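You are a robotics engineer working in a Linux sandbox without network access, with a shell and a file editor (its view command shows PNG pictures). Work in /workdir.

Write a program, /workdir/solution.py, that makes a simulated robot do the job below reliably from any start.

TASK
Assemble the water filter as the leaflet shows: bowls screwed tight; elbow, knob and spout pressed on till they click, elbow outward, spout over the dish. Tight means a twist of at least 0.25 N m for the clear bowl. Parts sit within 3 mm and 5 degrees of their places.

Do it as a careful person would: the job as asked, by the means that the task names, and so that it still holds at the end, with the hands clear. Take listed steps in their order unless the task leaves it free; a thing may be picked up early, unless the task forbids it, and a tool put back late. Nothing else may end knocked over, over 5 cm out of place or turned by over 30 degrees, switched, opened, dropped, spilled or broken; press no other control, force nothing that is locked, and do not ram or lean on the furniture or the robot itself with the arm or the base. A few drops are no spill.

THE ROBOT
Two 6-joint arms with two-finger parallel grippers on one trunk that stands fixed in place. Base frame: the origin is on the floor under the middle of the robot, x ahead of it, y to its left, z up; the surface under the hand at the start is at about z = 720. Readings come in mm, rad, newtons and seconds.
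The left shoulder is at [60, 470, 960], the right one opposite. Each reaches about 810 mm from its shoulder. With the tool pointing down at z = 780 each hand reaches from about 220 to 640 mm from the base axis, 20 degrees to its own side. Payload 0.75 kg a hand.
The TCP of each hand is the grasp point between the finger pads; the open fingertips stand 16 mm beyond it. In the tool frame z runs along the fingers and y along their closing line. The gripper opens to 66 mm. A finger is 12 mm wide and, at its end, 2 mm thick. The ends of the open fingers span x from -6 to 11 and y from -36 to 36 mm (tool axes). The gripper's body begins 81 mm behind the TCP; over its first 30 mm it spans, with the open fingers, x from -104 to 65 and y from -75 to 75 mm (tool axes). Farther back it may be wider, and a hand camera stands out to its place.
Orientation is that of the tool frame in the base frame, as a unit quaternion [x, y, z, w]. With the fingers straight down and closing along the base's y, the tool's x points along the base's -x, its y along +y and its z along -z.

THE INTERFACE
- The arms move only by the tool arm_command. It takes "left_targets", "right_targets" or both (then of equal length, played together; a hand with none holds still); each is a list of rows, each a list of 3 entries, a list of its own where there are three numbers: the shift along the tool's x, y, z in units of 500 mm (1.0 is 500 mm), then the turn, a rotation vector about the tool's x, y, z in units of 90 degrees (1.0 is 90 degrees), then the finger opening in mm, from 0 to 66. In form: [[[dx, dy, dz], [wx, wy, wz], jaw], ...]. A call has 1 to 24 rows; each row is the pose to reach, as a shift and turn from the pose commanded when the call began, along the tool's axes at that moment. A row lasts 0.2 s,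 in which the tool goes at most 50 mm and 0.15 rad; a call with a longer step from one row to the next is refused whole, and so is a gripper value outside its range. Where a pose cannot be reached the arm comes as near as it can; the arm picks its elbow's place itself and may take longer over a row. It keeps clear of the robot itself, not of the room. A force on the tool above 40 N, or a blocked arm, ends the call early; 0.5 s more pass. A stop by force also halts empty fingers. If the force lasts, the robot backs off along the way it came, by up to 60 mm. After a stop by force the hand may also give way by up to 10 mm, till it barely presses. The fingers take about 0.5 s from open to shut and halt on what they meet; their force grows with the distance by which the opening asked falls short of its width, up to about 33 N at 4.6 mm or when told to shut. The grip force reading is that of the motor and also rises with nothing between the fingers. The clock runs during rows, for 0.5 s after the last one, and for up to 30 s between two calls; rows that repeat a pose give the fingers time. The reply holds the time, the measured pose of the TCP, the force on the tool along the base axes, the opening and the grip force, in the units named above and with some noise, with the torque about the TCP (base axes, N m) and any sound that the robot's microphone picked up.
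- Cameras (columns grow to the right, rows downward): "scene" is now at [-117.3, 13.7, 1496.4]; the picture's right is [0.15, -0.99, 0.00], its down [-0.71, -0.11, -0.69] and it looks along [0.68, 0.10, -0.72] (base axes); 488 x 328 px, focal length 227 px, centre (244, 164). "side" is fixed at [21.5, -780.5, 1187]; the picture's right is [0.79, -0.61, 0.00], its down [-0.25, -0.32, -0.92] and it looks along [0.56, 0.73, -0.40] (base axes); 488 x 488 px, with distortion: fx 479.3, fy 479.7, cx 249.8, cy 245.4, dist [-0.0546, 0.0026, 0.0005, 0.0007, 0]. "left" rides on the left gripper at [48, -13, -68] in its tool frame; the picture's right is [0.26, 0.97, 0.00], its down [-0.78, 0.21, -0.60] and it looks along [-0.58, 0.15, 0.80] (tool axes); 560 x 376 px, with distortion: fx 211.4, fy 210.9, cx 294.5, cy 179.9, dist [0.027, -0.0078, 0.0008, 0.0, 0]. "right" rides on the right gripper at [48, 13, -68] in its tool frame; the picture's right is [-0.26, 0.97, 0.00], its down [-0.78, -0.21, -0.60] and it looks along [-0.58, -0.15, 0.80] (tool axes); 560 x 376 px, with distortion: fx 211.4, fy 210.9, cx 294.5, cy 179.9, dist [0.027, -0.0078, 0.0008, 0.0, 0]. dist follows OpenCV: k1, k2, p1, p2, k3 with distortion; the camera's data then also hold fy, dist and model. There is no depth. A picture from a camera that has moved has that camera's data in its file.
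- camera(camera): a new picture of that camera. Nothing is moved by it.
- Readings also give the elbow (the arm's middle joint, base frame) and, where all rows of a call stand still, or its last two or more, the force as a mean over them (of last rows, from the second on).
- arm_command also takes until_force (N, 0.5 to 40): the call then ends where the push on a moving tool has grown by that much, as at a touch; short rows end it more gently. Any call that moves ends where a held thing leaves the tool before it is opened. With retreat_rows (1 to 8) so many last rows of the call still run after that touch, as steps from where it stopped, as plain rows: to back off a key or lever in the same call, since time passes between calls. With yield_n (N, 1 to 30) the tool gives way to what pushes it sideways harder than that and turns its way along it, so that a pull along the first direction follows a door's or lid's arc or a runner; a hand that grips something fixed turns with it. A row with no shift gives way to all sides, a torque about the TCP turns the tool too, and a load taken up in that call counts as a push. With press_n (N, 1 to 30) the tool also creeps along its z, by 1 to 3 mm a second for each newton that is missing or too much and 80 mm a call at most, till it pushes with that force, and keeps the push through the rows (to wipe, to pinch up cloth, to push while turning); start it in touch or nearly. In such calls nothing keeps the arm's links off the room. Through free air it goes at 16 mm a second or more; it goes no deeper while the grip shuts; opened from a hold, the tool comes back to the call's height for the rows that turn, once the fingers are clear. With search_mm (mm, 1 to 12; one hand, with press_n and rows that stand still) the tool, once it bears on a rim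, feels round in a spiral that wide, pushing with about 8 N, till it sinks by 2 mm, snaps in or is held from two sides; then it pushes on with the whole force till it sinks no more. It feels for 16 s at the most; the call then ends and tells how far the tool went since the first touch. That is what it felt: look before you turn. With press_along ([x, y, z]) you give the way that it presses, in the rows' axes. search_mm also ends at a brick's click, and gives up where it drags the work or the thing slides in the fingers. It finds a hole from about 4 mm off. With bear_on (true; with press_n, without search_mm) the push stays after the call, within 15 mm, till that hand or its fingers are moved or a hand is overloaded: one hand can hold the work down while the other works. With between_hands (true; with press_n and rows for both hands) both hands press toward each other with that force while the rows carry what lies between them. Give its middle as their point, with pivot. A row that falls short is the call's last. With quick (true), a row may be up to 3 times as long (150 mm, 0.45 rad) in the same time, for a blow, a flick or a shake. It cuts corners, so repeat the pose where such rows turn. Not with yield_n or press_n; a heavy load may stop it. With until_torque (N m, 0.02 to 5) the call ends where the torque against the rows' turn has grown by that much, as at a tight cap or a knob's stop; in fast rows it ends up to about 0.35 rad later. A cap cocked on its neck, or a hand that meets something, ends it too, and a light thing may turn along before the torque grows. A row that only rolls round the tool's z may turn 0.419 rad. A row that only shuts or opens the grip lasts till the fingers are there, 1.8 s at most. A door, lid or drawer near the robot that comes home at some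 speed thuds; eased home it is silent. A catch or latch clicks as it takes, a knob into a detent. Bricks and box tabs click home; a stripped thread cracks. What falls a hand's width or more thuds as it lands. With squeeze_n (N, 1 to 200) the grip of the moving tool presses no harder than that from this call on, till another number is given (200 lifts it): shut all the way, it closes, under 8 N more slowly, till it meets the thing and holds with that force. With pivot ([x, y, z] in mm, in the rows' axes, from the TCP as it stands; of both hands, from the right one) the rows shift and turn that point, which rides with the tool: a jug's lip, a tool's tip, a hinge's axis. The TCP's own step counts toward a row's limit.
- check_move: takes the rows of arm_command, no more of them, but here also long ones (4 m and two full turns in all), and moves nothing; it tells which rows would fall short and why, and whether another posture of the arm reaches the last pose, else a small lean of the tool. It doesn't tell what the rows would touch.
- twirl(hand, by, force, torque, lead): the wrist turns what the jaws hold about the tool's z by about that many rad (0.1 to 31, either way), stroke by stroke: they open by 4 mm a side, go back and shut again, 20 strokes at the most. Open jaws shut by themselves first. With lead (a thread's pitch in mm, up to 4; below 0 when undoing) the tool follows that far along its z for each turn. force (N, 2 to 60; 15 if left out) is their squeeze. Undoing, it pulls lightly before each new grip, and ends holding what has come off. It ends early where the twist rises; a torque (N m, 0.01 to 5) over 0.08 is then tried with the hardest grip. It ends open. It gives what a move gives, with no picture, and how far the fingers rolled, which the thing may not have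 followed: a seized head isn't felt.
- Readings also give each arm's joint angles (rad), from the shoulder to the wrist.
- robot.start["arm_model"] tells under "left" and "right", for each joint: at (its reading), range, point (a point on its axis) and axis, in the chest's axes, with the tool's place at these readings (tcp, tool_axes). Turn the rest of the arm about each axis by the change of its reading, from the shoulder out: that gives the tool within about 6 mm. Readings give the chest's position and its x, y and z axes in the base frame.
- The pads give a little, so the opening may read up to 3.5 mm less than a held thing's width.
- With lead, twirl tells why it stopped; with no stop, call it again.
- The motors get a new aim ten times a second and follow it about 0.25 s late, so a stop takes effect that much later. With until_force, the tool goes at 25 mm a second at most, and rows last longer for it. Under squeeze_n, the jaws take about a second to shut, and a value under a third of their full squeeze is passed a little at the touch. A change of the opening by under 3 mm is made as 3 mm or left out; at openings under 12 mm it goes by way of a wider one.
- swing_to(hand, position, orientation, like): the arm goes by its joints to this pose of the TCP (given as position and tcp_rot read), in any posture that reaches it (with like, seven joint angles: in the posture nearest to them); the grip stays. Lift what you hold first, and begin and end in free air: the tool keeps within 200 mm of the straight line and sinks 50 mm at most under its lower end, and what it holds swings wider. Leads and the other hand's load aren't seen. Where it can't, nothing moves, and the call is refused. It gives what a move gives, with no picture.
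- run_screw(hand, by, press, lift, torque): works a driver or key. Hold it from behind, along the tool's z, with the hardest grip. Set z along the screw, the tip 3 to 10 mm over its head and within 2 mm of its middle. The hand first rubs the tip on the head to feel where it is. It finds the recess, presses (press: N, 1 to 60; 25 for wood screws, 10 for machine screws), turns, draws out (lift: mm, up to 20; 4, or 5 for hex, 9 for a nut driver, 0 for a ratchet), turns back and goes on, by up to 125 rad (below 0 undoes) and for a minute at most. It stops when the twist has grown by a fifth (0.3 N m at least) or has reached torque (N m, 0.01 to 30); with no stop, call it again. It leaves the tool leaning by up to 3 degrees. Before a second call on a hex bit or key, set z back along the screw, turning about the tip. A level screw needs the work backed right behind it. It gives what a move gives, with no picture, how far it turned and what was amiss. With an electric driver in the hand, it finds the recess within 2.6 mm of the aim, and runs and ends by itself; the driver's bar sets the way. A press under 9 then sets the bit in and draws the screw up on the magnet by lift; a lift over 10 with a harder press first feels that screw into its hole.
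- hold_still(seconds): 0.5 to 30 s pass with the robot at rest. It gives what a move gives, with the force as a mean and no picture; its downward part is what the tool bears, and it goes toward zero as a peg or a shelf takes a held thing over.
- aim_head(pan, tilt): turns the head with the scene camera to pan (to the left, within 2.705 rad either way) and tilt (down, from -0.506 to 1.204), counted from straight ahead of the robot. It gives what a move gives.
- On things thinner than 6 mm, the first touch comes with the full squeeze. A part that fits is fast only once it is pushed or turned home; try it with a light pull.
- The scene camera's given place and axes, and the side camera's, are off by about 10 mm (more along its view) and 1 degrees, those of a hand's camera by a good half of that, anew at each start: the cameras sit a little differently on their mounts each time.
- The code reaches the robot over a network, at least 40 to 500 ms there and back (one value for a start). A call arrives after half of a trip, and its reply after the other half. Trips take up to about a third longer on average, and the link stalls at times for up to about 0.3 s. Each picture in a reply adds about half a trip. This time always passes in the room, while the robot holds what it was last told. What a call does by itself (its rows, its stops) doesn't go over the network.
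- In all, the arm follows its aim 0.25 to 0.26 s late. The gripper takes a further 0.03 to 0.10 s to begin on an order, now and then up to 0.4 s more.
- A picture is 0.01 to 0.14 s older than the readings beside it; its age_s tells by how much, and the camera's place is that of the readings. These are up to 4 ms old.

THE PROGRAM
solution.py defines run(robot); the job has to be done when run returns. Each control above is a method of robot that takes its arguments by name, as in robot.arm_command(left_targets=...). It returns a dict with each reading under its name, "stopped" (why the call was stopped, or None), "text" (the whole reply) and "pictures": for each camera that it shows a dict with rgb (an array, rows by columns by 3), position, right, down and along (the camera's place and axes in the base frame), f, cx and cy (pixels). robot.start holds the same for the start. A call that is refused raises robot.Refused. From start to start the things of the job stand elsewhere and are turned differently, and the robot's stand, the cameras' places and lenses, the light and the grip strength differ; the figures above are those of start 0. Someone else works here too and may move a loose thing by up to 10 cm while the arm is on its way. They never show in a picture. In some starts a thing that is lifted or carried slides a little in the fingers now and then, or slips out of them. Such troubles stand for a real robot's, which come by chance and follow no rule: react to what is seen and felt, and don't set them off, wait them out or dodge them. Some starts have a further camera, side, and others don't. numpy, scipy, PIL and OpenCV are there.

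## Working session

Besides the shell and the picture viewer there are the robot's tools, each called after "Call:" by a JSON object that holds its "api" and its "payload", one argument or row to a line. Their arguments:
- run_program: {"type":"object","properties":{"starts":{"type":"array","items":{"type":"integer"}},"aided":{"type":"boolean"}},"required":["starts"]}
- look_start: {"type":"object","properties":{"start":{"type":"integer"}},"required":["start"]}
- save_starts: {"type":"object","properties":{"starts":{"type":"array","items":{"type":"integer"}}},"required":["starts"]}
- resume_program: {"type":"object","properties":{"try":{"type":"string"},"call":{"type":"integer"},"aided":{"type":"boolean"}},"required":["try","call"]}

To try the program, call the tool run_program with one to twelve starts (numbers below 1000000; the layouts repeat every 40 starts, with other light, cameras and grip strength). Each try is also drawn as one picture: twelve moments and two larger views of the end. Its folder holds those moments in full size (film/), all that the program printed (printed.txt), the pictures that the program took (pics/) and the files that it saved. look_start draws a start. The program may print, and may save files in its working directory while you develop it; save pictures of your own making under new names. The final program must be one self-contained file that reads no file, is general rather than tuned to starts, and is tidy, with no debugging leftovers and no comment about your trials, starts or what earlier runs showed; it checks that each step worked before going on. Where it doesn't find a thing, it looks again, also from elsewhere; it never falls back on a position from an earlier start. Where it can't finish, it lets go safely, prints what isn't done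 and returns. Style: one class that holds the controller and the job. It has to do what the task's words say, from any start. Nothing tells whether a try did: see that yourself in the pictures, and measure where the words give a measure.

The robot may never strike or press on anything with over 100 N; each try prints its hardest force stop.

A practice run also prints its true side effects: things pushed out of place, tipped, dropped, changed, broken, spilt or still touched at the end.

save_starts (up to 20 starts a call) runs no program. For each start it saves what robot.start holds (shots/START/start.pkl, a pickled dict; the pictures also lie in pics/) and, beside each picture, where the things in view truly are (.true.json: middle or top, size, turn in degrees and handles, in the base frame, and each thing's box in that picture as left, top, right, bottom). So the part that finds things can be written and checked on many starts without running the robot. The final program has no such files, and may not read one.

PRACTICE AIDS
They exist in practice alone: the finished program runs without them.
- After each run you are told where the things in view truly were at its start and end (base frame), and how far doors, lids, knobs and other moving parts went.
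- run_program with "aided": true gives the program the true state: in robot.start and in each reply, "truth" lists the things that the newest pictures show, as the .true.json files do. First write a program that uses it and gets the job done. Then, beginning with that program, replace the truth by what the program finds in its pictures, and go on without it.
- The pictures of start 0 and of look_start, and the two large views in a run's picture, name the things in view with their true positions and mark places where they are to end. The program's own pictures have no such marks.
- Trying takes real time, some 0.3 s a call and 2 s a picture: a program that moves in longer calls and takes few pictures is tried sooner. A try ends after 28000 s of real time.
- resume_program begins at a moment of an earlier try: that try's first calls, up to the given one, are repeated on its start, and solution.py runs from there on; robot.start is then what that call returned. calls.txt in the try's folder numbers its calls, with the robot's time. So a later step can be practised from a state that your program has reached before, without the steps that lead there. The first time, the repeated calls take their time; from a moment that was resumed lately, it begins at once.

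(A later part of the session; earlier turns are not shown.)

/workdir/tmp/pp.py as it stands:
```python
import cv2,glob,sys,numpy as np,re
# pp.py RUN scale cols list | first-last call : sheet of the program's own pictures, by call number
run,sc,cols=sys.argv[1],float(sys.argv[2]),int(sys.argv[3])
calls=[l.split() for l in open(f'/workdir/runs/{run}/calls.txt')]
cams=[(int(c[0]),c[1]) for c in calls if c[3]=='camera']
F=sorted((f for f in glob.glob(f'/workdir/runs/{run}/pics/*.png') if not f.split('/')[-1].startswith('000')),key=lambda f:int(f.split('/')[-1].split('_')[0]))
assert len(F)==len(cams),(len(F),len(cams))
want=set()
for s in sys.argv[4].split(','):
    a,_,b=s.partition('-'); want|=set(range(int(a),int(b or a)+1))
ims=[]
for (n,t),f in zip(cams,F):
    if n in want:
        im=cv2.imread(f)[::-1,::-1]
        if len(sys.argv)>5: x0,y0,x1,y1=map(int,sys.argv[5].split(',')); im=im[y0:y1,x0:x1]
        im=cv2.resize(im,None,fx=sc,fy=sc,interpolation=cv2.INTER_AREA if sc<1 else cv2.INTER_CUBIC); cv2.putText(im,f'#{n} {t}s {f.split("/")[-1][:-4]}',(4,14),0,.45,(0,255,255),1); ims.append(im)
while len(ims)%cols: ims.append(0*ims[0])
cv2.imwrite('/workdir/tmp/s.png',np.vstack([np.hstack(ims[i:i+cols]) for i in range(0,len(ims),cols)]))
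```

View /workdir/runs/059_start317/film.png

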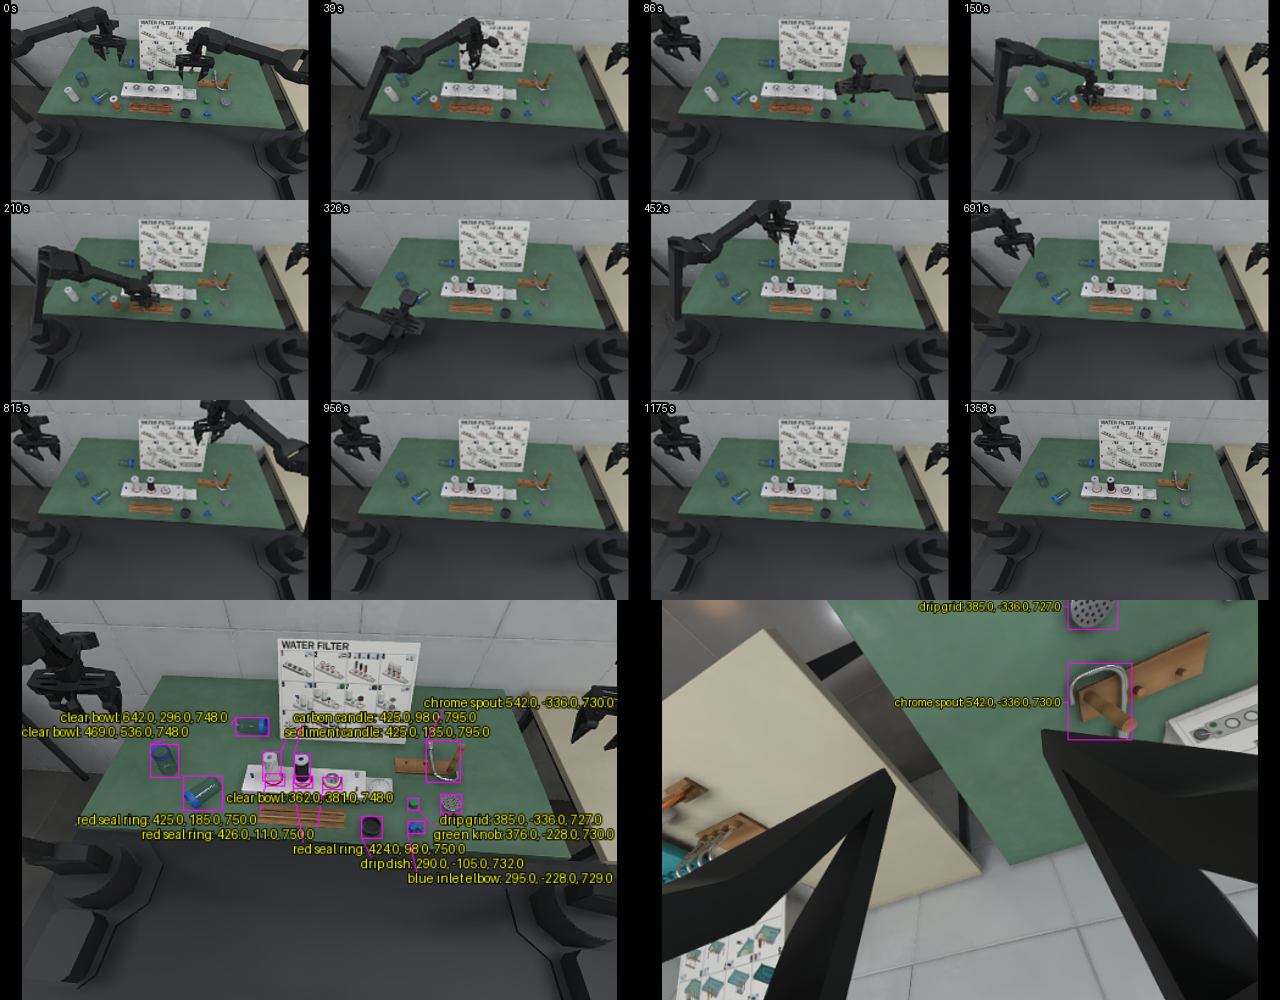

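```bash
cd /workdir && awk '$2>370 && $2<450' runs/059_start317/calls.txt | tr '\n' ';' | cut -c1-2500; echo; cat dev/src/d_robot.py
```

```text
274 370.2 s arm_command;275 370.2 s camera;276 373.5 s arm_command;277 373.5 s camera;278 375.4 s arm_command;279 375.5 s camera;280 377.6 s arm_command;281 377.6 s camera;282 379.8 s arm_command;283 379.9 s camera;284 382.1 s arm_command;285 382.2 s camera;286 384.8 s arm_command;287 384.9 s camera;288 391.5 s arm_command;289 392.3 s swing_to;290 395.2 s arm_command;291 395.3 s camera;292 396.9 s arm_command;293 397.0 s camera;294 399.6 s arm_command;295 399.7 s camera;296 402.1 s arm_command;297 402.1 s camera;298 404.0 s arm_command;299 404.0 s camera;300 407.4 s arm_command;301 407.5 s camera;302 410.5 s arm_command;303 410.6 s camera;304 413.0 s arm_command;305 413.0 s camera;306 415.2 s arm_command;307 415.3 s camera;308 417.1 s arm_command;309 417.9 s swing_to;310 420.9 s arm_command;311 420.9 s camera;312 422.7 s arm_command;313 422.8 s camera;314 425.0 s arm_command;315 425.1 s camera;316 427.1 s arm_command;317 427.1 s camera;318 429.0 s arm_command;319 429.0 s camera;320 431.0 s arm_command;321 431.1 s camera;322 433.3 s arm_command;323 433.4 s camera;324 436.0 s arm_command;325 436.0 s camera;326 438.1 s arm_command;327 438.1 s camera;328 445.2 s arm_command;329 446.0 s swing_to;330 449.2 s arm_command;331 449.2 s camera;



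class Trouble(Exception):
    """A step did not work out."""


class OutOfReach(Trouble):
    """The arm came only as near as it could."""


class Blocked(Trouble):
    """The hand or its load met something unforeseen."""


class FilterAssembly:
    """The controller of the two arms and the job that they do."""

    def __init__(self, robot):
        self.robot, self.reply = robot, robot.start
        self.arms = [self.new_arm(name, side) for name, side in SIDES.items()]
        self.tables, self.sightings, self.base, self.things, self.unseen = {}, [], None, [], []
        self.table = self.last_arm = None
        self.random = np.random.default_rng(0)

    def new_arm(self, name, side):
        arm = NS(name=name, side=side, root=np.array([60, 470 * side, 960.0]), errors=np.zeros(15), jaw=66.0, load=None,
                 home=np.array([0.15 * side, -0.25, 1.95, 0, 1.35, 0]), adrift=True, trend=np.zeros(6),
                 lag=LAG.copy(), lag_info=np.tile(np.diag([1, 10, 4, 100.0]), (6, 1, 1)))
        arm.mount = arm.given_mount = inv(self.read_pose(arm)) @ camera_pose(self.reply['pictures'][name])
        arm.aim = self.joints(arm)
        return arm

    # ------------------------------------------------------------ where the arms are

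    def reading(self, arm, name):
        return np.array(self.reply[f'{arm.name}_{name}'], float)

    def read_pose(self, arm):
        return twist(np.r_[self.reading(arm, 'position'), Rotation.from_quat(self.reading(arm, 'tcp_rot')).as_rotvec()])

    def joints(self, arm):
        """The joint readings, from the tool's pose, which is read more finely than they are."""
        return joints_for(arm.root, self.read_pose(arm))

    def tool(self, arm, q=None, errors=None):
        """Where the tool truly is at these joint readings, or now."""
        q, errors = self.joints(arm) if q is None else q, arm.errors if errors is None else errors
        return links(arm.root + errors[:3], q + errors[3:9])[-1] @ twist(errors[9:])

    def solve(self, arm, T):
        """The joint readings that truly give the tool poses T."""
        return joints_for(arm.root + arm.errors[:3], T @ inv(twist(arm.errors[9:]))) - arm.errors[3:9]

    # ------------------------------------------------------------ moving

    def swing(self, arm, q):
        """Goes to q through free air and thereby learns the commanded pose anew."""
        aim = q + dot(arm.lag, lag_terms(q, 0))
        T = links(arm.root, aim)[-1]
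        with suppress(self.robot.Refused):
            self.reply = self.robot.swing_to(hand=arm.name, position=T[:3, 3].tolist(),
                                             orientation=Rotation.from_matrix(T[:3, :3]).as_quat().tolist())
            arm.aim, arm.adrift = aim, False

    def bearing(self, arm):
        """Where each joint stands in its band of friction, from -1 to 1."""
        if arm.adrift:
            return arm.trend
        q = self.joints(arm)
        middle, top = (dot(arm.lag, lag_terms(q, trend)) for trend in (0, 1))
        return np.clip((arm.aim - q - middle) / np.maximum(top - middle, 1e-3), -1, 1)

    def send(self, arm, aims, may_stop=False, **options):
        """Commands these joint angles, one row each. Tells why the arm stopped, if it was meant to feel its way."""
        self.last_arm = arm
        T = links(arm.root, np.r_[[arm.aim], aims])[-1]
        steps = untwist(inv(T[:-1]) @ T[1:])
        parts = np.maximum(norm(steps[:, :3]) / 48, norm(steps[:, 3:]) / 0.14).astype(int) + 1
        aims = np.concatenate([np.linspace(a, b, n + 1)[1:] for a, b, n in zip([arm.aim, *aims], aims, parts)])
        for first in range(0, len(aims), 24):
            batch = aims[first:first + 24]
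            steps = untwist(inv(links(arm.root, arm.aim)[-1]) @ links(arm.root, batch)[-1])
            rows = [[(step[:3] / 500).tolist(), (step[3:] / (np.pi / 2)).tolist(), float(arm.jaw)] for step in steps]
            self.reply = self.robot.arm_command(**{arm.name + '_targets': rows}, **options)
            arm.aim = batch[-1]
            self.listen(arm)
            if 'out of reach' in self.reply['text']:
                arm.aim, arm.adrift = self.joints(arm), True
                self.swing(arm, arm.aim)
                raise OutOfReach('the arm cannot go there')
            if self.reply['stopped']:
                arm.aim, arm.adrift = self.joints(arm), True
                if 'left the tool' in self.reply['stopped']:
                    raise Trouble('the load has slipped out of the fingers')
                if not (may_stop or options):
                    raise Blocked(self.reply['stopped'])
                return self.reply['stopped']
        return None

    def listen(self, arm):
        """A click tells that the part in this hand is fast, and a pop that the part nearest to it has come off again."""
        heard = self.reply['text'].partition('heard:')[2]
        if arm.load and arm.load.thing.name in PRESS_FITS and ('snap' in heard or 'click' in heard):
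            arm.load.thing.fast = True
        pressed_on = [thing for thing in self.things if thing.fast and thing.name in PRESS_FITS]
        if pressed_on and heard.rfind('pop') > max(heard.rfind('snap'), heard.rfind('click')):
            min(pressed_on, key=lambda thing: norm((thing.pose - self.tool(arm))[:2, 3])).fast = False

    def follow(self, arm, path, pace=40.0, afresh=False, **options):
        """Follows a fine path of joint readings, easing in and out and making up for sag and friction.

        Afresh, the aims come from the model of the lag alone; else they go on from the last aim.
        """
        path = np.r_[[self.joints(arm)], path]
        T = links(arm.root, path)[-1]
        steps = untwist(inv(T[:-1]) @ T[1:])
        effort = np.max([norm(steps[:, :3]) / pace, norm(steps[:, 3:]) / 0.11, np.abs(np.diff(path, axis=0)).max(1) / 0.13], 0)
        effort = np.r_[0, np.cumsum(effort + 1e-9)]
        count = int(effort[-1] + 3) if effort[-1] > 0.5 else 1
        speed = np.minimum(3, np.minimum(np.arange(count + 1), count + 1 - np.arange(count + 1)))
        rows = np.stack([np.interp(np.cumsum(speed) / speed.sum() * effort[-1], effort, q) for q in path.T], 1)
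        trends = [self.bearing(arm)]
        for step in np.diff(rows, axis=0):
            trends.append(np.clip(trends[-1] + step / 0.002, -1, 1))
        terms, arm.trend = lag_terms(rows, np.array(trends)), trends[-1]
        aims = rows + dot(arm.lag, terms)
        fade = np.minimum(np.arange(count)[:, None] / 3, 1) if afresh else 0
        stopped = self.send(arm, aims[1:] + (arm.aim - aims[0]) * (1 - fade), **options)
        if afresh and count > 4 and not (stopped or arm.adrift):
            arm.lag_info += terms[-1][:, :, None] * terms[-1][:, None]
            gain = np.linalg.solve(arm.lag_info, terms[-1][..., None])[..., 0]
            arm.lag += gain * np.clip(rows[-1] - self.joints(arm), -0.01, 0.01)[:, None]
        return stopped

    def glide(self, arm, goal, pace=15.0, **options):
        """Moves the tool straight to a pose."""
        return self.follow(arm, self.line(arm, self.tool(arm), goal), pace, **options)

    def settle(self, arm, goal, point, axis, across=0.6):
        """Brings a point that rides with the tool to its place at the goal, most exactly across the axis.

        The big joints stick and slip, above all when they turn back, so small errors are left to the wrist.
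        """
        weights = np.r_[np.diag([3.0, 3, 0.7]) @ frame(np.zeros(3), axis, axis[[1, 2, 0]] + 0.1)[:3, :3].T @ np.eye(3, 6),
                        50 * np.eye(3, 6, 3)]

        def error(q):
            T = self.tool(arm, q)
            return np.concatenate([carry(goal, point) - carry(T, point), untwist(goal @ inv(T))[..., 3:]], -1)

        for attempt in range(6):
            q = self.joints(arm)
            miss, wanted = error(q), self.solve(arm, goal) - q
            free = np.abs(wanted) > np.where(wanted * self.bearing(arm) > 0, [4, 3, 6, 0, 0, 0], [8, 6, 12, 0, 0, 0]) * 1e-3
            there = norm(cross(miss[:3], axis)) < across * (1 + attempt / 5) and not free[:3].any()
            if there or norm(self.reading(arm, 'wrist_force')) > 14:
                break
            J = weights @ (miss - error(q + 1e-4 * np.eye(6))).T * 1e4 * free
            self.follow(arm, [q + 0.85 * np.linalg.solve(J.T @ J + 400 * np.eye(6), J.T @ weights @ miss)])
        self.note('settled', attempt, error(self.joints(arm)) * [1, 1, 1, 57, 57, 57])

    def arrive(self, arm, goal, point, way, across=0.6):
        """Comes to a pose along a way, stopping short at first so that no joint has to turn back."""
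        self.glide(arm, shift(-3.5 * way) @ goal, 8)
        self.settle(arm, goal, point, way, across)

    def relax(self, arm):
        """Aims at where the arm is, so that it stops pushing."""
        q = self.joints(arm)
        self.send(arm, np.tile(q + dot(arm.lag, lag_terms(q, 0)), (2, 1)))

    def press(self, arm, force, rows, aside=np.zeros(3), **options):
        """Pushes straight down with this force, moving aside meanwhile."""
        aims = joints_for(arm.root, shift(np.linspace(0 * aside, aside, rows)) @ links(arm.root, arm.aim)[-1])
        self.send(arm, aims, press_n=force, press_along=(-self.tool(arm)[2, :3]).tolist(), **options)
        arm.adrift = True

    def push_till_click(self, arm):
        """Pushes the load straight down, ever harder, till it is fast.

        Each joint's aim leads by what that joint gives, so that no sideways force builds up.
        """
        start, top, lead = arm.aim, self.tool(arm)[2, 3], -GIVE * leverage(self.joints(arm), arm.load.pose[:3, 3])
        for force in (10, 18, 24, 29, 33, 35):
            if arm.load.thing.fast or self.tool(arm)[2, 3] < top - 14:
                break
            more = np.clip(force - self.reading(arm, 'wrist_force')[2], 2, 10)
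            if self.send(arm, arm.aim + np.minimum(np.arange(1, 6) / 3, 1)[:, None] * more * lead, may_stop=True):
                return
            self.note('push', force, self.reading(arm, 'wrist_force'), self.tool(arm)[:3, 3], arm.load.thing.fast)
        self.send(arm, np.linspace(arm.aim, start, 4)[1:])

    def twist_felt(self, arm):
        """The torque against a clockwise turn about the vertical."""
        return self.reading(arm, 'moment')[2]

    def line(self, arm, start, goal):
        """The joint readings along a straight way of the tool."""
        step = untwist(inv(start) @ goal)
        count = int(max(norm(step[:3]) / 6, norm(step[3:]) / 0.04)) + 1
        return self.solve(arm, start @ twist(np.linspace(0, 1, count + 1)[1:, None] * step))

    def set_jaw(self, arm, opening, rows=1, **options):
        arm.jaw = opening
        self.send(arm, np.tile(arm.aim, (rows, 1)), **options)

    # ------------------------------------------------------------ looking

    def look(self, camera):
        """A new view from a hand or, with None, from the head."""
        name = camera.name if camera else 'scene'
        picture = self.robot.camera(camera=name)['pictures'][name]
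        if name not in self.tables:
            self.tables[name] = table_colour(picture['rgb'])
        view = make_view(picture, self.tables[name])
        if camera:
            view.arm, view.width = camera, self.reading(camera, 'width')
            view.q = joints_for(camera.root, view.pose @ inv(camera.given_mount))
            view.tool = self.tool(camera, view.q)
            view.pose = view.tool @ camera.mount
            mask_fingers(view, camera.mount, view.width)
        return view

    def look_from(self, arm, q):
        """A view from this posture, or from as near to it as the arm comes."""
        with suppress(OutOfReach):
            self.travel(arm, q)
        return self.look(arm)

    def calibrate_mount(self, arm):
        """Finds the camera's true place on the hand from the outlines of the fingers."""
        views = []
        for opening in (20, 42, 66):
            self.set_jaw(arm, opening, 3)
            views.append(self.look(arm))
            views[-1].free[:], views[-1].pose = 1, np.eye(4)
        forms, known, results = [finger_shape(view.width) for view in views], belief((5, 5, 10), 0.7), []
        for depth in (0, -14, 14):
            error = np.r_[0, 0, depth, 0, 0, 0.0]
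            for reach in (45, 40, 30, 20, 14, 10, 6, 4, 3, 2):
                T, info, pull, hits = inv(arm.mount @ twist(error)), known, -known @ error, []
                for view, form in zip(views, forms):
                    edges = find_edges(view, form, T, reach)
                    miss, J = misses(view, edges, T)
                    slope = J[:, :3] @ T[:3, :3].T
                    J = -np.c_[slope, cross(carry(T, edges.points), slope)]
                    weighted = J.T * edges.weight / ((1 + (2 * miss / reach) ** 2) * (0.7 + 0.15 * reach)) ** 2
                    info, pull = info + weighted @ J, pull + weighted @ miss
                    hits += list((edges.weight > 0) & (np.abs(miss) < 1))
                error += np.linalg.solve(info, pull)
            results.append((np.mean(hits), error))
        share, error = max(results, key=lambda result: result[0])
        self.note('mount', arm.name, share, error * [1, 1, 1, 100, 100, 100])
        if share > 0.6:
            arm.mount = arm.mount @ twist(error)
        return share > 0.6

    def sight_base(self, view, result):
        """Adds a sighting of the base and refits the errors of both arms and the base's place to all."""
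        spread = 3 * np.linalg.inv(result.info + belief(50, 10)) + np.linalg.inv(belief(0.5, 0.12))
        self.sightings.append((view.arm.side, view.q, inv(view.arm.mount @ inv(view.pose) @ result.pose),
                               np.linalg.cholesky(np.linalg.inv(spread)).T))
        sides, q, seen, weights = map(np.array, zip(*self.sightings))

        def residuals(x):
            base, out = shift([x[0], x[1], TABLE]) @ spin(2, x[2]), np.zeros((len(q), 6))
            for arm, errors in zip(self.arms, x[3:].reshape(2, -1)):
                own = sides == arm.side
                if own.any():
                    out[own] = untwist(seen[own] @ inv(self.tool(arm, q[own], errors)) @ base)
            return dot(weights, out[:, None])

        x = np.r_[self.base[:2, 3], yaw_of(self.base), self.arms[0].errors, self.arms[1].errors]
        known = np.diag(np.r_[0, 0, 0, ERROR_SPREAD ** -2, ERROR_SPREAD ** -2])
        for scale in (100, 5, 3):
            miss = residuals(x)
            J = np.stack([1e4 * (residuals(x + 1e-4 * e) - miss).ravel() for e in np.eye(len(x))], 1)
            weighted = J.T * np.repeat(1 / (1 + dot(miss, miss) / scale ** 2), 6)
            x = x - np.linalg.solve(weighted @ J + known, weighted @ miss.ravel() + known @ x)
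        self.base = shift([x[0], x[1], TABLE]) @ spin(2, x[2])
        self.arms[0].errors, self.arms[1].errors = x[3:].reshape(2, -1)

    def spot_base(self, views):
        """Roughly where the base is."""
        for _, pose in best_of(match(chart(views), BASE, UPRIGHT, np.radians(np.arange(-30, 31, 3)), 1), 1):
            return pose
        raise Trouble('the base is nowhere to be seen')

    def calibrate_arm(self, arm):
        """Looks at the base from many postures, to learn how the arm's readings err."""
        targets = carry(self.base, block(0, np.arange(-90, 91, 10) + 40 * arm.side, DECK))
        good, tour = 0, self.viewpoints(arm, targets, 14)[::-1]
        while tour and good < 10:
            view = self.look_from(arm, tour.pop(int(np.argmin(norm(tour - self.joints(arm)))) if good else -1))
            if good < 3:
                starts = self.base @ shift(block(0 if good else (0, -30, 30), (0, -24, 24, -48, 48), 0))
                results = [fit([view], BASE.form, start, belief(15, 4), (24, 16, 10, 6, 4)) for start in starts]
                result = fit([view], BASE.form, max(results, key=lambda result: result.count).pose, belief(50, 10), (4, 3, 2))
            else:
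                result = fit([view], BASE.form, self.base, belief(15, 4), (14, 8, 5, 3, 2))
            self.note('view', arm.name, result.share, result.count, untwist(inv(self.base) @ result.pose) * [1, 1, 1, 57, 57, 57])
            if result.share > 0.65 and result.count > 120:
                self.sight_base(view, result)
                good += 1
        if good < 5:
            raise Trouble(f'the {arm.name} camera does not make out the base')
        self.note('errors', arm.name, arm.errors * np.repeat([1, 57, 57, 1, 57], 3), self.base[:3, 3])

    def overview(self, arm, vary=0.0):
        """Views of this arm's half of the table from high above, from varied places if asked."""
        views, arm.jaw = [], 66.0
        for x, y, z, heading, tilt in LOOKOUTS:
            change = vary * self.random.uniform((-0.04, -0.06, 0, 0, -0.1, -0.5), (0.04, 0, 0, 0, 0.1, 0.5))
            views.append(self.look_from(arm, self.solve(arm, pointing([x, y * arm.side, z], heading * arm.side, tilt)) + change))
        return views

    def calibrate(self):
        """Learns how the hands and their cameras truly lie. Returns views of the whole table."""
        self.sightings = []
        for arm in self.arms:
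            self.swing(arm, arm.home)
        self.base = self.spot_base([self.look(None)])
        self.unseen = [(UNSEEN, self.base)]
        views = []
        for arm in self.arms:
            self.calibrate_mount(arm)
            self.calibrate_arm(arm)
            views += self.overview(arm)
        for view in views:
            view.pose = self.tool(view.arm, view.q) @ view.arm.mount
        return views

    def note(self, *words, **extra):
        pass
```

```bash
cd /workdir && cat dev/src/f_plan.py dev/src/e_find.py
```

```text
    # ------------------------------------------------------------ planning

    def obstacles(self, without=()):
        """The room and pose of all that stands about."""
        things = [(thing.kind.room, thing.pose) for thing in self.things
                  if thing.pose is not None and not any(thing is other for other in without)]
        return [(BASE.room, self.base), (BODY, np.eye(4))] + things

    def in_the_way(self, arm):
        """All that an arm has to keep clear of as it travels."""
        busy = [(HAND, self.tool(other)) for other in self.arms if other is not arm and other.load]
        return self.obstacles([arm.load.thing] if arm.load else []) + self.unseen + busy

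    @staticmethod
    def gaps(points, radii, obstacles):
        """The gap between each ball and the nearest obstacle, up to 30 mm."""
        gap = np.minimum(points[..., 2] - TABLE - radii, 30)
        radii, (x, y, z) = np.broadcast_to(radii, gap.shape), np.moveaxis(points, -1, 0).copy()
        reach = radii + 30
        for room, pose in obstacles:
            corners, pad = carry(pose, room.balls[:, :3]), room.balls[:, 3].max() + 2
            low, high = corners.min(0) - pad, corners.max(0) + pad
            near = (z - reach < high[2]) & (y + reach > low[1]) & (y - reach < high[1])
            near &= (x + reach > low[0]) & (x - reach < high[0])
            if near.any():
                gap[near] = np.minimum(gap[near], distance(room, carry(inv(pose), points[near])) - radii[near])
        return gap

    def clearance(self, arm, q, balls, obstacles):
        """The least gap around the forearm and the balls that ride with the tool, for each posture."""
        frames = links(arm.root + arm.errors[:3], q + arm.errors[3:9])
        points = np.concatenate([carry(frames[-1], balls[:, :3]), carry(frames[2], np.outer((-50, -110, -170), Z))], -2)
        return self.gaps(points, np.r_[balls[:, 3], 40, 40, 40], obstacles).min(-1)

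    def swept_balls(self, arm):
        balls = hand_balls(arm.side, min(arm.jaw, 66) if arm.load is None else arm.load.width)
        if arm.load is None:
            return balls
        load = arm.load.thing.kind.room.balls
        return np.r_[balls, np.c_[carry(arm.load.pose, load[:, :3]), load[:, 3]]]

    @staticmethod
    def body_gap(arm, q):
        """How much nearer to its body the robot would let the hand come, roughly."""
        x, y, z = np.moveaxis(carry(links(arm.root, q)[-1], BODY_GUARD[:, :3]), -1, 0)
        trunk = np.hypot(np.maximum(x - 152, 0), np.maximum(np.abs(z - 800) - 12, 0))
        shoulder = np.hypot(np.maximum(np.hypot(x - arm.root[0], y - arm.root[1]) - 55, 0), np.maximum(z - 1020, 0))
        return (np.minimum(trunk, shoulder) - BODY_GUARD[:, 3]).min(-1)

    def strain(self, arm, q):
        """A cost that grows as a posture nears the arm's limits or the robot's body."""
        room, gap = np.minimum(q - LOW, HIGH - q), self.body_gap(arm, q)
        cost = 2 * (np.maximum(1 - room / [0.3, 0.2, 0.45, 0.4, 0.35, 0.8], 0) ** 2).sum(-1)
        cost += 0.03 * (q[..., 3] ** 2 + q[..., 5] ** 2) + 10 * np.maximum(0.75 - q[..., 2], 0) + 0.3 * np.maximum(15 - gap, 0)
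        return np.where((room.min(-1) > 0) & (gap > -14), cost, np.inf)

    def route(self, arm, goal):
        """A fine path in joint space that keeps clear of everything, through random waypoints if need be.

        Away from its ends it stays above the loose parts, since any of them may have been moved.
        """
        ends, balls = np.array([self.joints(arm), goal]), self.swept_balls(arm)
        obstacles, lever = self.in_the_way(arm), [600, 600, 500, 200, 280, 110]

        def room(q):
            height = (carry(self.tool(arm, q), balls[:, :3])[..., 2] - balls[:, 3]).min(-1) - TABLE
            return np.stack([self.clearance(arm, q, balls, obstacles), self.body_gap(arm, q), height], -1)

        def is_free(q, widening):
            away = norm((q[..., None, :] - ends) * lever)[..., None]
            return (room(q) >= np.minimum((at_ends + away * widening).min(-2), [18, 18, 110])).all(-1)

        spread = self.random.uniform([-0.2, -0.6, -0.35, -0.2, -0.35, -0.2], [0.2, 0, 0.35, 0.2, 0.35, 0.2], (80, 6))
        share = np.clip(self.random.uniform(-0.7, 1.7, (80, 1)), 0, 1)
        nodes = ends[0] + share * (ends[1] - ends[0]) + spread * self.random.uniform(0.2, 1, (80, 1))
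        rises = np.arange(1, 7)[:, None, None]
        raised = [ends + rises * [0, -0.08, 0, 0, 0.04, 0], self.solve(arm, shift(rises * 30 * Z) @ self.tool(arm, ends))]
        nodes = np.clip(np.r_[np.reshape(raised, (-1, 6)), nodes], LOW, HIGH)
        nodes, at_ends = np.r_[ends, [arm.home], nodes[(room(nodes) > [20, 20, 115]).all(1)]], room(ends) - [1, 1, 8]
        for widening in np.array([(0.1, 0.1, 0.45), (0.05, 0.05, 0.2), (0.02, 0.02, 0.05)]):
            lengths = norm((nodes[:, None] - nodes) * lever) + 60
            for detours in range(600):
                if detours == 40:
                    lengths *= [is_free((node + nodes) / 2, widening) for node in nodes]
                total, before = dijkstra(lengths, indices=1, return_predecessors=True)
                if not np.isfinite(total[0]):
                    break
                stops = [0]
                while stops[-1] != 1:
                    stops.append(before[stops[-1]])
                legs = {leg: np.linspace(*nodes[list(leg)], int(lengths[leg] / 12)) for leg in zip(stops, stops[1:])}
                blocked = [leg for leg, path in legs.items() if not is_free(path, widening).all()]
                if not blocked:
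                    return np.concatenate(list(legs.values()))
                for leg in blocked:
                    lengths[leg] = lengths[leg[::-1]] = 0
        raise Trouble('there is no free way for the arm')

    def travel(self, arm, goal):
        """Goes to a posture through free air, the other arm out of the way unless it holds something."""
        for other in self.arms:
            if other is not arm and not other.load and norm(self.joints(other) - other.home) > 0.15:
                self.follow(other, self.route(other, other.home), afresh=not other.adrift)
                self.swing(other, other.home)
        self.follow(arm, self.route(arm, goal), 30 if arm.load else 42, afresh=not arm.adrift)

    def pose_costs(self, arm, T, width, rise, others):
        """What it costs to bring the open hand to each pose along its fingers, and to raise it from there."""
        q = self.solve(arm, np.stack([T, T @ shift(-STAND_OFF / 2 * Z), T @ shift(-STAND_OFF * Z), shift(rise * Z) @ T]))
        cost = self.strain(arm, q).max(0) + np.where(np.abs(q - q[0]).max((0, -1)) > 1.0, np.inf, 0) + 0.6 * (1 + T[:, 2, 2])
        for stage in range(4):
            live = np.isfinite(cost)
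            gap = self.clearance(arm, q[stage, live], hand_balls(arm.side, opening_for(width)), others)
            cost[live] += np.where(gap < 1.2, np.inf, (stage == 0) * 3 / np.maximum(gap, 1))
        return cost

    def handling_costs(self, arm, kind, poses, rise, others, hooked=False, any_yaw=False):
        """For each pose of a thing and each hold on it, a cost and the tool's pose. A round thing is held from its best side."""
        poses = poses[:, None, None] @ spin(2, AROUND if kind.symmetric or any_yaw else [0.0])
        T = poses @ spin(0, HOOK * hooked) @ kind.holds[:, None]
        cost = np.where(T[..., 2, 2] < 0.2, (self.self_collisions(arm, kind) + kind.penalties / 2)[:, None], np.inf)
        if hooked:
            cost += self.strain(arm, self.solve(arm, poses @ shift([0, 5, -6]) @ spin(0, 0.6 * HOOK) @ kind.holds[:, None])) / 2
        for width in np.unique(kind.widths):
            live = np.argwhere(np.isfinite(cost) & (kind.widths[:, None] == width))
            for batch in (tuple(live[first:first + 3000].T) for first in range(0, len(live), 3000)):
                cost[batch] += self.pose_costs(arm, T[batch], width, rise, others)
        return cost.min(2), np.take_along_axis(T, cost.argmin(2)[..., None, None, None], 2)[:, :, 0]

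    @staticmethod
    def self_collisions(arm, kind):
        """Infinite for the holds in which the open hand would touch the thing itself."""
        balls = np.array([hand_balls(arm.side, opening_for(width)) for width in kind.widths])
        gaps = [distance(kind.room, carry(kind.holds @ shift(-back * Z), balls[..., :3])) - balls[..., 3] for back in (0, 15, 30)]
        return np.where(np.min(gaps, (0, 2)) < 2, np.inf, 0)

    def stopovers(self, thing, others):
        """Poses in which a thing can be set down to be taken anew, at roomy places that both hands reach well."""
        kind = thing.kind
        places = block(np.arange(200, 700, 12.0), np.arange(-500, 500, 12.0), TABLE + 3)
        room = np.min([distance(other, carry(inv(pose), places)) for other, pose in others], 0)
        room = np.minimum(room, inside(self.table, places) - 12)
        room[room < np.abs(kind.room.balls[:, 1]).max() + 16] = -np.inf
        away, sites = np.array([norm(places - arm.root) for arm in self.arms]), []
        own = np.abs(away[norm(thing.pose[:3, 3] - [arm.root for arm in self.arms]).argmin()] - 450)
        roomy = 4 * np.minimum(room, 100)
        for cost in 4 * [away.max(0) - 3 * np.minimum(room, 60), own - roomy, away.max(0) - roomy]:
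            best = np.argmin(np.where(room > 0, cost, np.inf))
            if room[best] > 0:
                sites.append(places[best] - 3 * Z)
                room[norm(places - places[best]) < 70] = -np.inf
        poses = [np.zeros((0, 4, 4))]
        for rest in kind.rests[:2 if thing.name == 'spout' else 3]:
            upright = rest[2, 2] > 0.9
            if upright or abs(thing.pose[2, 2]) < 0.5 and (kind.symmetric or rest[2, 1] * thing.pose[2, 1] > 0):
                yaws = spin(2, [0.0] if upright and kind.symmetric else AROUND[::2])
                turned = yaws @ shift(-carry(rest, kind.middle) * [1, 1, 0]) @ rest
                poses += [shift(site) @ turned for site in (sites[:9] if len(yaws) > 1 and thing.name != 'spout' else sites)]
        poses = np.concatenate(poses)
        points = carry(poses, kind.room.balls[:, :3])
        gap = self.gaps(points + 20 * Z, 16, [(other, shift(20 * Z) @ pose) for other, pose in others])
        return poses[((gap > 0) & (inside(self.table, points) > 20)).all(1)]

    def rack_places(self, ring):
        """The free places on the rack, where a ring can be set down to be taken anew."""
        taken = [other.pose[:3, 3] for other in self.named('ring') if other is not ring and other.pose is not None]
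        poses = [rack.pose @ shift([0, y, 12]) for rack in self.named('rack') if rack.pose is not None
                 for y in range(-90, 91, 20)]
        return np.reshape([pose for pose in poses if all(norm(pose[:3, 3] - place) > 64 for place in taken)], (-1, 4, 4))

    def plan(self, thing, seat, later=None, early=False):
        """The next move of a thing toward its seat: the arm, the hold, and where it is taken and put.

        later holds the obstacles as they will be at the thing's turn. An early move is made before they are there.
        Where there is no better way, the fingertips may graze what the thing lies on.
        """
        kind, now = thing.kind, self.obstacles([thing])
        later, balls, ring = later or now, kind.room.balls, thing.name == 'ring'

        def options(*task):
            return [np.stack(part) for part in zip(*(self.handling_costs(arm, kind, *task) for arm in self.arms))]

        sunk = max(TABLE - (carry(thing.pose, balls[:, :3])[:, 2] - balls[:, 3]).min(), 0)
        for graze in (0, 2, 4):
            poses = np.array([shift((sunk + graze) * Z) @ thing.pose, shift(kind.drop * Z) @ self.base @ seat])
            take, take_at = options(poses[:1], self.lift_for(thing), now if early else later)
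            take += graze
            if take.min() < 6:
                break
        for arm, tool in thing.tried:
            side = int(arm.side < 0)
            take[side] += 3 * (norm(untwist(inv(tool) @ take_at[side, 0]) / [150, 150, 150, 1, 1, 1]) < 0.3)
        put, put_at = options(poses[1:], kind.rise - kind.drop, later, ring, thing.name == 'spout')
        put[..., (kind.penalties > 0) & (thing.name in ('ring', 'spout'))] = np.inf
        put[..., kind.widths > 57] += 3  # Held by its collar, a bowl brings the hand close to the table.
        take[..., kind.penalties == 0] += 20 * (ring and thing.pose[2, 2] < 0.97)  # A leaning ring needs a deep pinch.
        for arm, cost in zip(self.arms, put):
            _, y, z = carry(inv(arm.mount) @ inv(kind.holds), np.zeros(3)).T
            cost += 4 * np.clip((np.abs(y) / np.maximum(z, 1) - 0.45) / 0.3, 0, 1)
        costs = first = np.concatenate([take, put + (np.inf if early else 0)], 1)
        if early or (take + put).min() > (12 if ring else REGRASP + 1.5):
            poses = np.r_[poses, self.rack_places(thing) if ring else self.stopovers(thing, now + later if early else later)]
            costs = np.concatenate([take + np.inf, put, options(poses[2:], LIFT, later)[0] + 8 * ring], 1)
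            via, via_at = options(shift(3 * Z) @ poses[2:], LIFT, now if early else later)
            first, put_at = np.concatenate([first, via], 1), np.concatenate([put_at, via_at], 1)
        onward = [(costs[:, i, None] + costs).min((0, 2)) for i in range(1, len(poses))]
        legs = np.array([(take + first).min((0, 2))] + onward) + REGRASP
        total, before = dijkstra(np.where(np.isfinite(legs), legs, 0).T, indices=1, return_predecessors=True)
        if not np.isfinite(total[0]):
            return NS(cost=np.inf)
        to = before[0]
        side, hold = np.unravel_index((take[:, 0] + first[:, to]).argmin(), take[:, 0].shape)
        return NS(cost=total[0] - REGRASP, thing=thing, arm=self.arms[side], width=kind.widths[hold], seat=seat,
                  grip=inv(poses[0]) @ take_at[side, 0, hold], put=put_at[side, to - 1, hold],
                  stopover=None if to == 1 else poses[to])

    def outlook(self, thing):
        """A part's seat, and the obstacles as they will be at its turn."""
        turn = max(index for index, (name, _) in enumerate(STEPS) if name == thing.name)
        gone = [thing] + [other for name, _ in STEPS[:turn] for other in self.named(name)]
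        return STEPS[turn][1], self.obstacles(gone) + [(KINDS[name].room, self.base @ seat) for name, seat in STEPS[:turn]]

    def next_move(self, things, seat):
        """The best move, if any, of one of these like parts toward a seat, or else of another part that is in their way.

        Rings go straight to their necks, so they are shared out among all the free ones.
        """
        things = [thing for thing in things if norm((self.base @ seat - thing.pose)[:3, 3]) < 70] or things
        name, first = things[0].name, things[0]
        if name in CANDLES and first.pose[2, 2] < 0.5:
            cost, first.pose = self.plan(first, seat).cost, first.pose @ END_FOR_END
            if self.plan(first, seat).cost > cost:
                first.pose = first.pose @ END_FOR_END
        moves = [self.plan(thing, seat) for thing in things]
        free = [neck for neck in self.free_seats('ring') if neck is not seat]
        costs = [[move.cost for move in moves]] + [[min(self.plan(thing, neck).cost, 20) for thing in things] for neck in free]
        order = min(permutations(range(len(things))), key=lambda order: sum(row[i] for row, i in zip(costs, order)))
        if np.isfinite(moves[order[0]].cost):
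            return moves[order[0]]
        others = [other for other in self.things
                  if other.name in MOVABLE - {name} and other.seat is None and other.pose is not None]
        for thing, other in product(things, others):
            near = norm((other.pose - thing.pose)[:3, 3]) < 220
            if near and np.isfinite(self.plan(thing, seat, self.obstacles([thing, other])).cost):
                move = self.plan(other, *self.outlook(other), early=True)
                if np.isfinite(move.cost):
                    return move
        return None

    def plan_shove(self, thing):
        """How the fingertips best push a thing along the table, toward where it is easier to take."""
        kind, others, middle = thing.kind, self.obstacles([thing]), carry(thing.pose, thing.kind.middle)
        axis = thing.pose[:3, 0 if abs(thing.pose[2, 2]) > 0.7 else 2]
        heading, length = mesh(np.arctan2(axis[1], axis[0]) + AROUND[::2], (40, 80, 120, 160, 200))
        ways = spin(2, heading)[:, :3, 0] * length[:, None]
        balls, ends = kind.room.balls, shift(ways) @ thing.pose
        raised = shift(np.linspace(0, 1, 9)[:, None, None] * ways + 30 * Z) @ thing.pose
        gap = self.gaps(carry(raised, balls[:, :3]), balls[:, 3], [(room, shift(30 * Z) @ pose) for room, pose in others]).min(-1)
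        free = (gap > np.minimum(gap[0] - 2, 2)).all(0) & (inside(self.table, carry(ends, balls[:, :3])) > 30).all(1)
        ways_up = [UPRIGHT, END_FOR_END] if thing.name in CANDLES and thing.pose[2, 2] < 0.5 else [UPRIGHT]
        take = np.min([self.handling_costs(arm, kind, shift(2 * Z) @ ends @ way_up, LIFT, others)[0].min(1)
                       for arm, way_up in product(self.arms, ways_up)], 0)
        worth = np.where(free, take + length / 60 + 2 * np.abs(np.sin(heading - heading[0])), np.inf)
        turns = pointing(np.zeros(3), *np.radians(mesh(range(0, 360, 30), range(0, 61, 15), range(0, 360, 45))))
        for way in (ways[index] for index in np.argsort(worth) if np.isfinite(worth[index])):
            behind = middle - np.arange(120)[:, None] * unit(way)
            tip = behind[np.flatnonzero(distance(kind.room, carry(inv(thing.pose), behind)) < 14).max(initial=0)]
            starts, options = shift([*tip[:2], np.clip(tip[2], TABLE + 7, TABLE + 19)]) @ turns @ shift(-TIP), []
            for arm in self.arms:
                cost = self.pose_costs(arm, starts, 0, LIFT, self.obstacles())
                for length in np.arange(norm(way), 30, -20)[::-1]:
                    part = length * unit(way)
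                    cost = np.maximum(cost, self.pose_costs(arm, shift(part) @ starts, 0, LIFT, others))
                    options.append(NS(cost=cost.min() + norm(way - part) / 20, thing=thing, arm=arm, way=part,
                                      start=starts[cost.argmin()]))
            shove = min(options, key=lambda option: option.cost)
            if shove.cost < 10:
                return shove
        return None

    def plan_turn(self, thing):
        """The arm, the hold and the yaws by which a part that stands on its peg is best turned toward its place."""
        kind, seat, moves = ON_PEG[thing.name], self.base @ thing.seat, []
        yaw = yaw_of(inv(seat) @ thing.pose)
        for end in [yaw] if kind.symmetric else [0, np.copysign(2 * np.pi, yaw)]:
            yaws = np.linspace(yaw, end, int(abs(yaw - end) / 0.2) + 2)
            to_do = np.where(yaws == end, 0, np.where(np.abs(yaws - yaw) > 0.4, REGRASP + 2 * np.abs(yaws - end), np.inf))
            for arm in self.arms:
                cost, tools = self.handling_costs(arm, kind, seat @ spin(2, yaws), 10, self.obstacles([thing]))
                cost = np.maximum.accumulate(cost) + to_do[:, None] + abs(yaw - end) / 3
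                cost += 6 * thing.pressed * (kind.holds[:, 2, 3] > 90)
                last, hold = np.unravel_index(cost.argmin(), cost.shape)
                moves.append(NS(cost=cost.min(), thing=thing, arm=arm, width=kind.widths[hold], yaws=yaws[:last + 1],
                                grip=inv(seat @ spin(2, yaw)) @ tools[0, hold], arrives=yaws[last] == end))
        move = min(moves, key=lambda move: move.cost)
        if not np.isfinite(move.cost):
            raise Trouble(f'no hand can press the {thing.name} on')
        return move

    def lift_for(self, thing):
        """How far a thing has to go straight up to be clear."""
        return max(thing.kind.rise, LIFT) if distance(BASE.room, (inv(self.base) @ thing.pose)[:3, 3]) < 8 else LIFT

    def best_pose(self, poses, costs, opening, thing):
        """The arm and the one of these tool poses that are best for working on a thing from above."""
        options = []
        for arm in self.arms:
            q = self.solve(arm, shift(np.outer((0, LIFT), Z))[:, None] @ poses)
            gap = self.clearance(arm, q, hand_balls(arm.side, opening), self.obstacles([thing])).min(0)
            total = costs + self.strain(arm, q).max(0) + np.where(gap < 1, np.inf, 3 / np.maximum(gap, 1))
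            options += zip(total, [arm] * len(poses), poses)
        cost, arm, pose = min(options, key=lambda option: option[0])
        if not np.isfinite(cost):
            raise Trouble(f'no hand can get at the {thing.name}')
        return arm, pose

    def stroke_for(self, bowl):
        """The arm and the tool's poses, seen from the seat, for a long stroke round a bowl with the hand as upright as can be."""
        tilts, options = np.radians(np.arange(-35, 36, 7)), []
        T = spin(2, -np.radians(np.arange(0, 500, 10))) @ (pointing(80 * Z, 0, tilts) @ shift(-8 * Z))[:, None]
        for arm in self.arms:
            q = self.solve(arm, shift(np.outer((0, 35), Z))[:, None, None] @ self.base @ bowl.seat @ T)
            gap = self.clearance(arm, q, hand_balls(arm.side, 66), self.obstacles([bowl])).min(0)
            cost = self.strain(arm, q).max(0) + 4 * np.abs(tilts)[:, None] + np.where(gap < 4, np.inf, 3 / np.maximum(gap, 1))
            for count in (14, 11, 8, 5):
                worst = np.lib.stride_tricks.sliding_window_view(cost, count, 1).max(-1) + 10 / count
                tilt, first = np.unravel_index(worst.argmin(), worst.shape)
                options.append((worst.min(), arm, T[tilt, first:first + count]))
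        cost, arm, stroke = min(options, key=lambda option: option[0])
        if not np.isfinite(cost):
            raise Trouble('no hand can turn the bowl')
        self.note('stroke', arm.name, cost, len(stroke), np.degrees(angle(stroke[0, :3, 2], -Z)))
        return arm, stroke

    # ------------------------------------------------------------ finding things

    def named(self, name):
        return [thing for thing in self.things if thing.name == name]

    @staticmethod
    def nearest_views(views, room, pose, count=4):
        """The views that show most of a thing, from closest by."""
        points = carry(pose, room.balls[:, :3])
        worth = [visibility(view, points) ** 2 / norm(view.pose[:3, 3] - points.mean(0)) for view in views]
        return [views[i] for i in np.argsort(worth)[::-1][:count] if worth[i] > 0] or views[:1]

    def may_rest(self, thing, pose, slack):
        """Whether this place is not taken by anything else."""
        kind = thing.kind
        if min(norm((carry(pose, kind.middle) - arm.root)[:2]) for arm in self.arms) > 800 and thing.name != 'leaflet':
            return False
        for other in self.things:
            if other is not thing and other.pose is not None:
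                apart = 100 if {thing.name, other.name} == {'rack', 'stand'} else 25 * (other.name == thing.name)
                if norm(carry(other.pose, other.kind.middle) - carry(pose, kind.middle)) < apart:
                    return False
        cores = [foot + axis * length / 2 for foot, axis, length, _, bore in kind.room.rounds if not bore]
        points = carry(pose, np.vstack([kind.room.balls[:, :3], kind.probes[0][2]] + cores))
        points[:, 2] = np.maximum(points[:, 2], TABLE)
        return self.gaps(points, 0, self.obstacles([thing])).min() > -slack

    def candidates(self, thing, views, table, count):
        """Fits of a thing at its likeliest places, the best first. What has been carried may also have come down on the base."""
        kind, found, results = thing.kind, [], []
        levels = [(0, self.table)]
        if thing.tried and thing.name in MOVABLE:
            levels += [(high[2], outline_of(self.base, low, high)) for low, high in BASE.room.boxes]
        for rest, (level, outline) in product(kind.rests, levels):
            step = 360 if kind.symmetric and rest[2, 2] > 0.99 else 4 if np.ptp(kind.room.balls[:, :3]) > 130 else 15
            spots = match(table, kind, shift(level * Z) @ rest, np.radians(np.arange(0, 360, step)), 4 + count, outline)
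            spots = [(score, pose) for score, pose in best_of(spots, 32) if self.may_rest(thing, pose, 10)]
            found += best_of(spots, 2 + 4 * count)
        found = best_of(found, 6 + 6 * count)
        if thing.name == 'spout':
            found += [(0.6, stand.pose @ ON_STAND) for stand in self.named('stand') if stand.pose is not None]
        for score, pose in found:
            near = self.nearest_views(views, kind.room, pose)
            leeway = dict(spout=6, elbow=5, ring=4).get(thing.name, 1.5)
            result = self.refit(near, thing, pose, (10, leeway), (leeway, 10), (7, 5, 3, 2))
            result = self.refit(near, thing, result.pose, (10, leeway), (leeway, 10), (4, 3, 2))
            result.worth = result.count / (result.count / max(result.share, 0.01) + 15) + 0.5 * score
            results.append(result)
        return sorted(results, key=lambda result: -result.worth)

    def locate(self, things, views, table):
        """Seeks these things on a chart of the views. Those not found are left without a pose."""
        for thing in things:
            thing.pose = None
        for name in KINDS:
            wanted = [thing for thing in things if thing.name == name]
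            for result in self.candidates(wanted[0], views, table, len(wanted)) if wanted else ():
                if wanted and result.share > 0.42 and result.worth > 0.68 and self.may_rest(wanted[0], result.pose, 5):
                    self.note('found', name, result.worth, result.share, untwist(result.pose))
                    wanted.pop(0).pose = result.pose

    def viewpoints(self, arm, targets, count, away=(170, 260), lean=0.7):
        """Free and widely differing postures from which the hand's camera sees these targets."""
        targets = targets[self.random.integers(len(targets), size=900)]
        heading, tilt, roll, away = self.random.uniform((-1.0, -0.1, -1.2, away[0]), (1.0, lean, 1.2, away[1]), (900, 4)).T
        heading += np.arctan2(*(targets - arm.root).T[1::-1])
        q = self.solve(arm, pointing(targets, heading, tilt, roll) @ shift(away[:, None] * -Z))
        q = q[((q > LOW + 0.1) & (q < HIGH - 0.1)).all(1) & (np.abs(q[:, 5]) < 1.9) & (self.body_gap(arm, q) > 20)]
        gap = self.clearance(arm, q, self.swept_balls(arm), self.in_the_way(arm))
        q = q[(gap > 20) & (self.tool(arm, q)[:, 2, 3] > TABLE + 140)]
        tour = [q[np.argmin(norm(q - np.median(q, 0)))]] if len(q) else []
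        while 0 < len(tour) < count:
            tour.append(q[np.argmax(norm((q[:, None] - tour) * [3, 2, 2, 1, 1.5, 0.7]).min(1))])
        return tour

    def views_of(self, place, count, scatter=0.0, away=(170, 260)):
        """Views of a place by the hand on its side."""
        arm = min(self.arms, key=lambda arm: norm(arm.root - place))
        arm.jaw = 66.0
        return [self.look_from(arm, q) for q in self.viewpoints(arm, place + circle(scatter, 0), count, away)]

    def survey(self, things, views=None):
        """Seeks these things on the whole table, in new views as long as any is missing."""
        for _ in range(3):
            views = views or [view for arm in self.arms for view in self.overview(arm, 1.0)]
            table = chart(views)
            self.table = table_top(table) if self.table is None else self.table
            self.locate(things, views, table)
            things, views = [thing for thing in things if thing.pose is None], None
            if not things:
                return

    def seek(self, thing):
        """Finds a thing again that is no longer where it was, close by or else anywhere."""
        if thing.pose is not None:
            place = np.r_[carry(thing.pose, thing.kind.middle)[:2], TABLE + 20]
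            views = self.views_of(place, 4, 50, (200, 280))
            self.locate([thing], views, chart(views, place[:2] - 240, place[:2] + 240))
        if thing.pose is None:
            self.survey([thing])
```

```bash
cd /workdir && awk '$2>325 && $2<372' runs/059_start317/calls.txt | tr '\n' ';' | cut -c1-2500; python3 tmp/pp.py 059_start317 0.6 3 236-275
```

```text
244 326.4 s arm_command;245 327.2 s arm_command;246 327.2 s camera;247 332.9 s arm_command;248 334.4 s arm_command;249 334.5 s camera;250 339.8 s arm_command;251 339.9 s camera;252 341.9 s arm_command;253 341.9 s camera;254 345.1 s arm_command;255 345.2 s camera;256 348.0 s arm_command;257 348.0 s camera;258 350.3 s arm_command;259 350.3 s camera;260 352.3 s arm_command;261 352.4 s camera;262 354.6 s arm_command;263 354.7 s camera;264 356.9 s arm_command;265 357.0 s camera;266 359.0 s arm_command;267 359.0 s camera;268 360.9 s arm_command;269 361.6 s swing_to;270 365.0 s arm_command;271 365.1 s camera;272 366.9 s arm_command;273 367.0 s camera;274 370.2 s arm_command;275 370.2 s camera;
```

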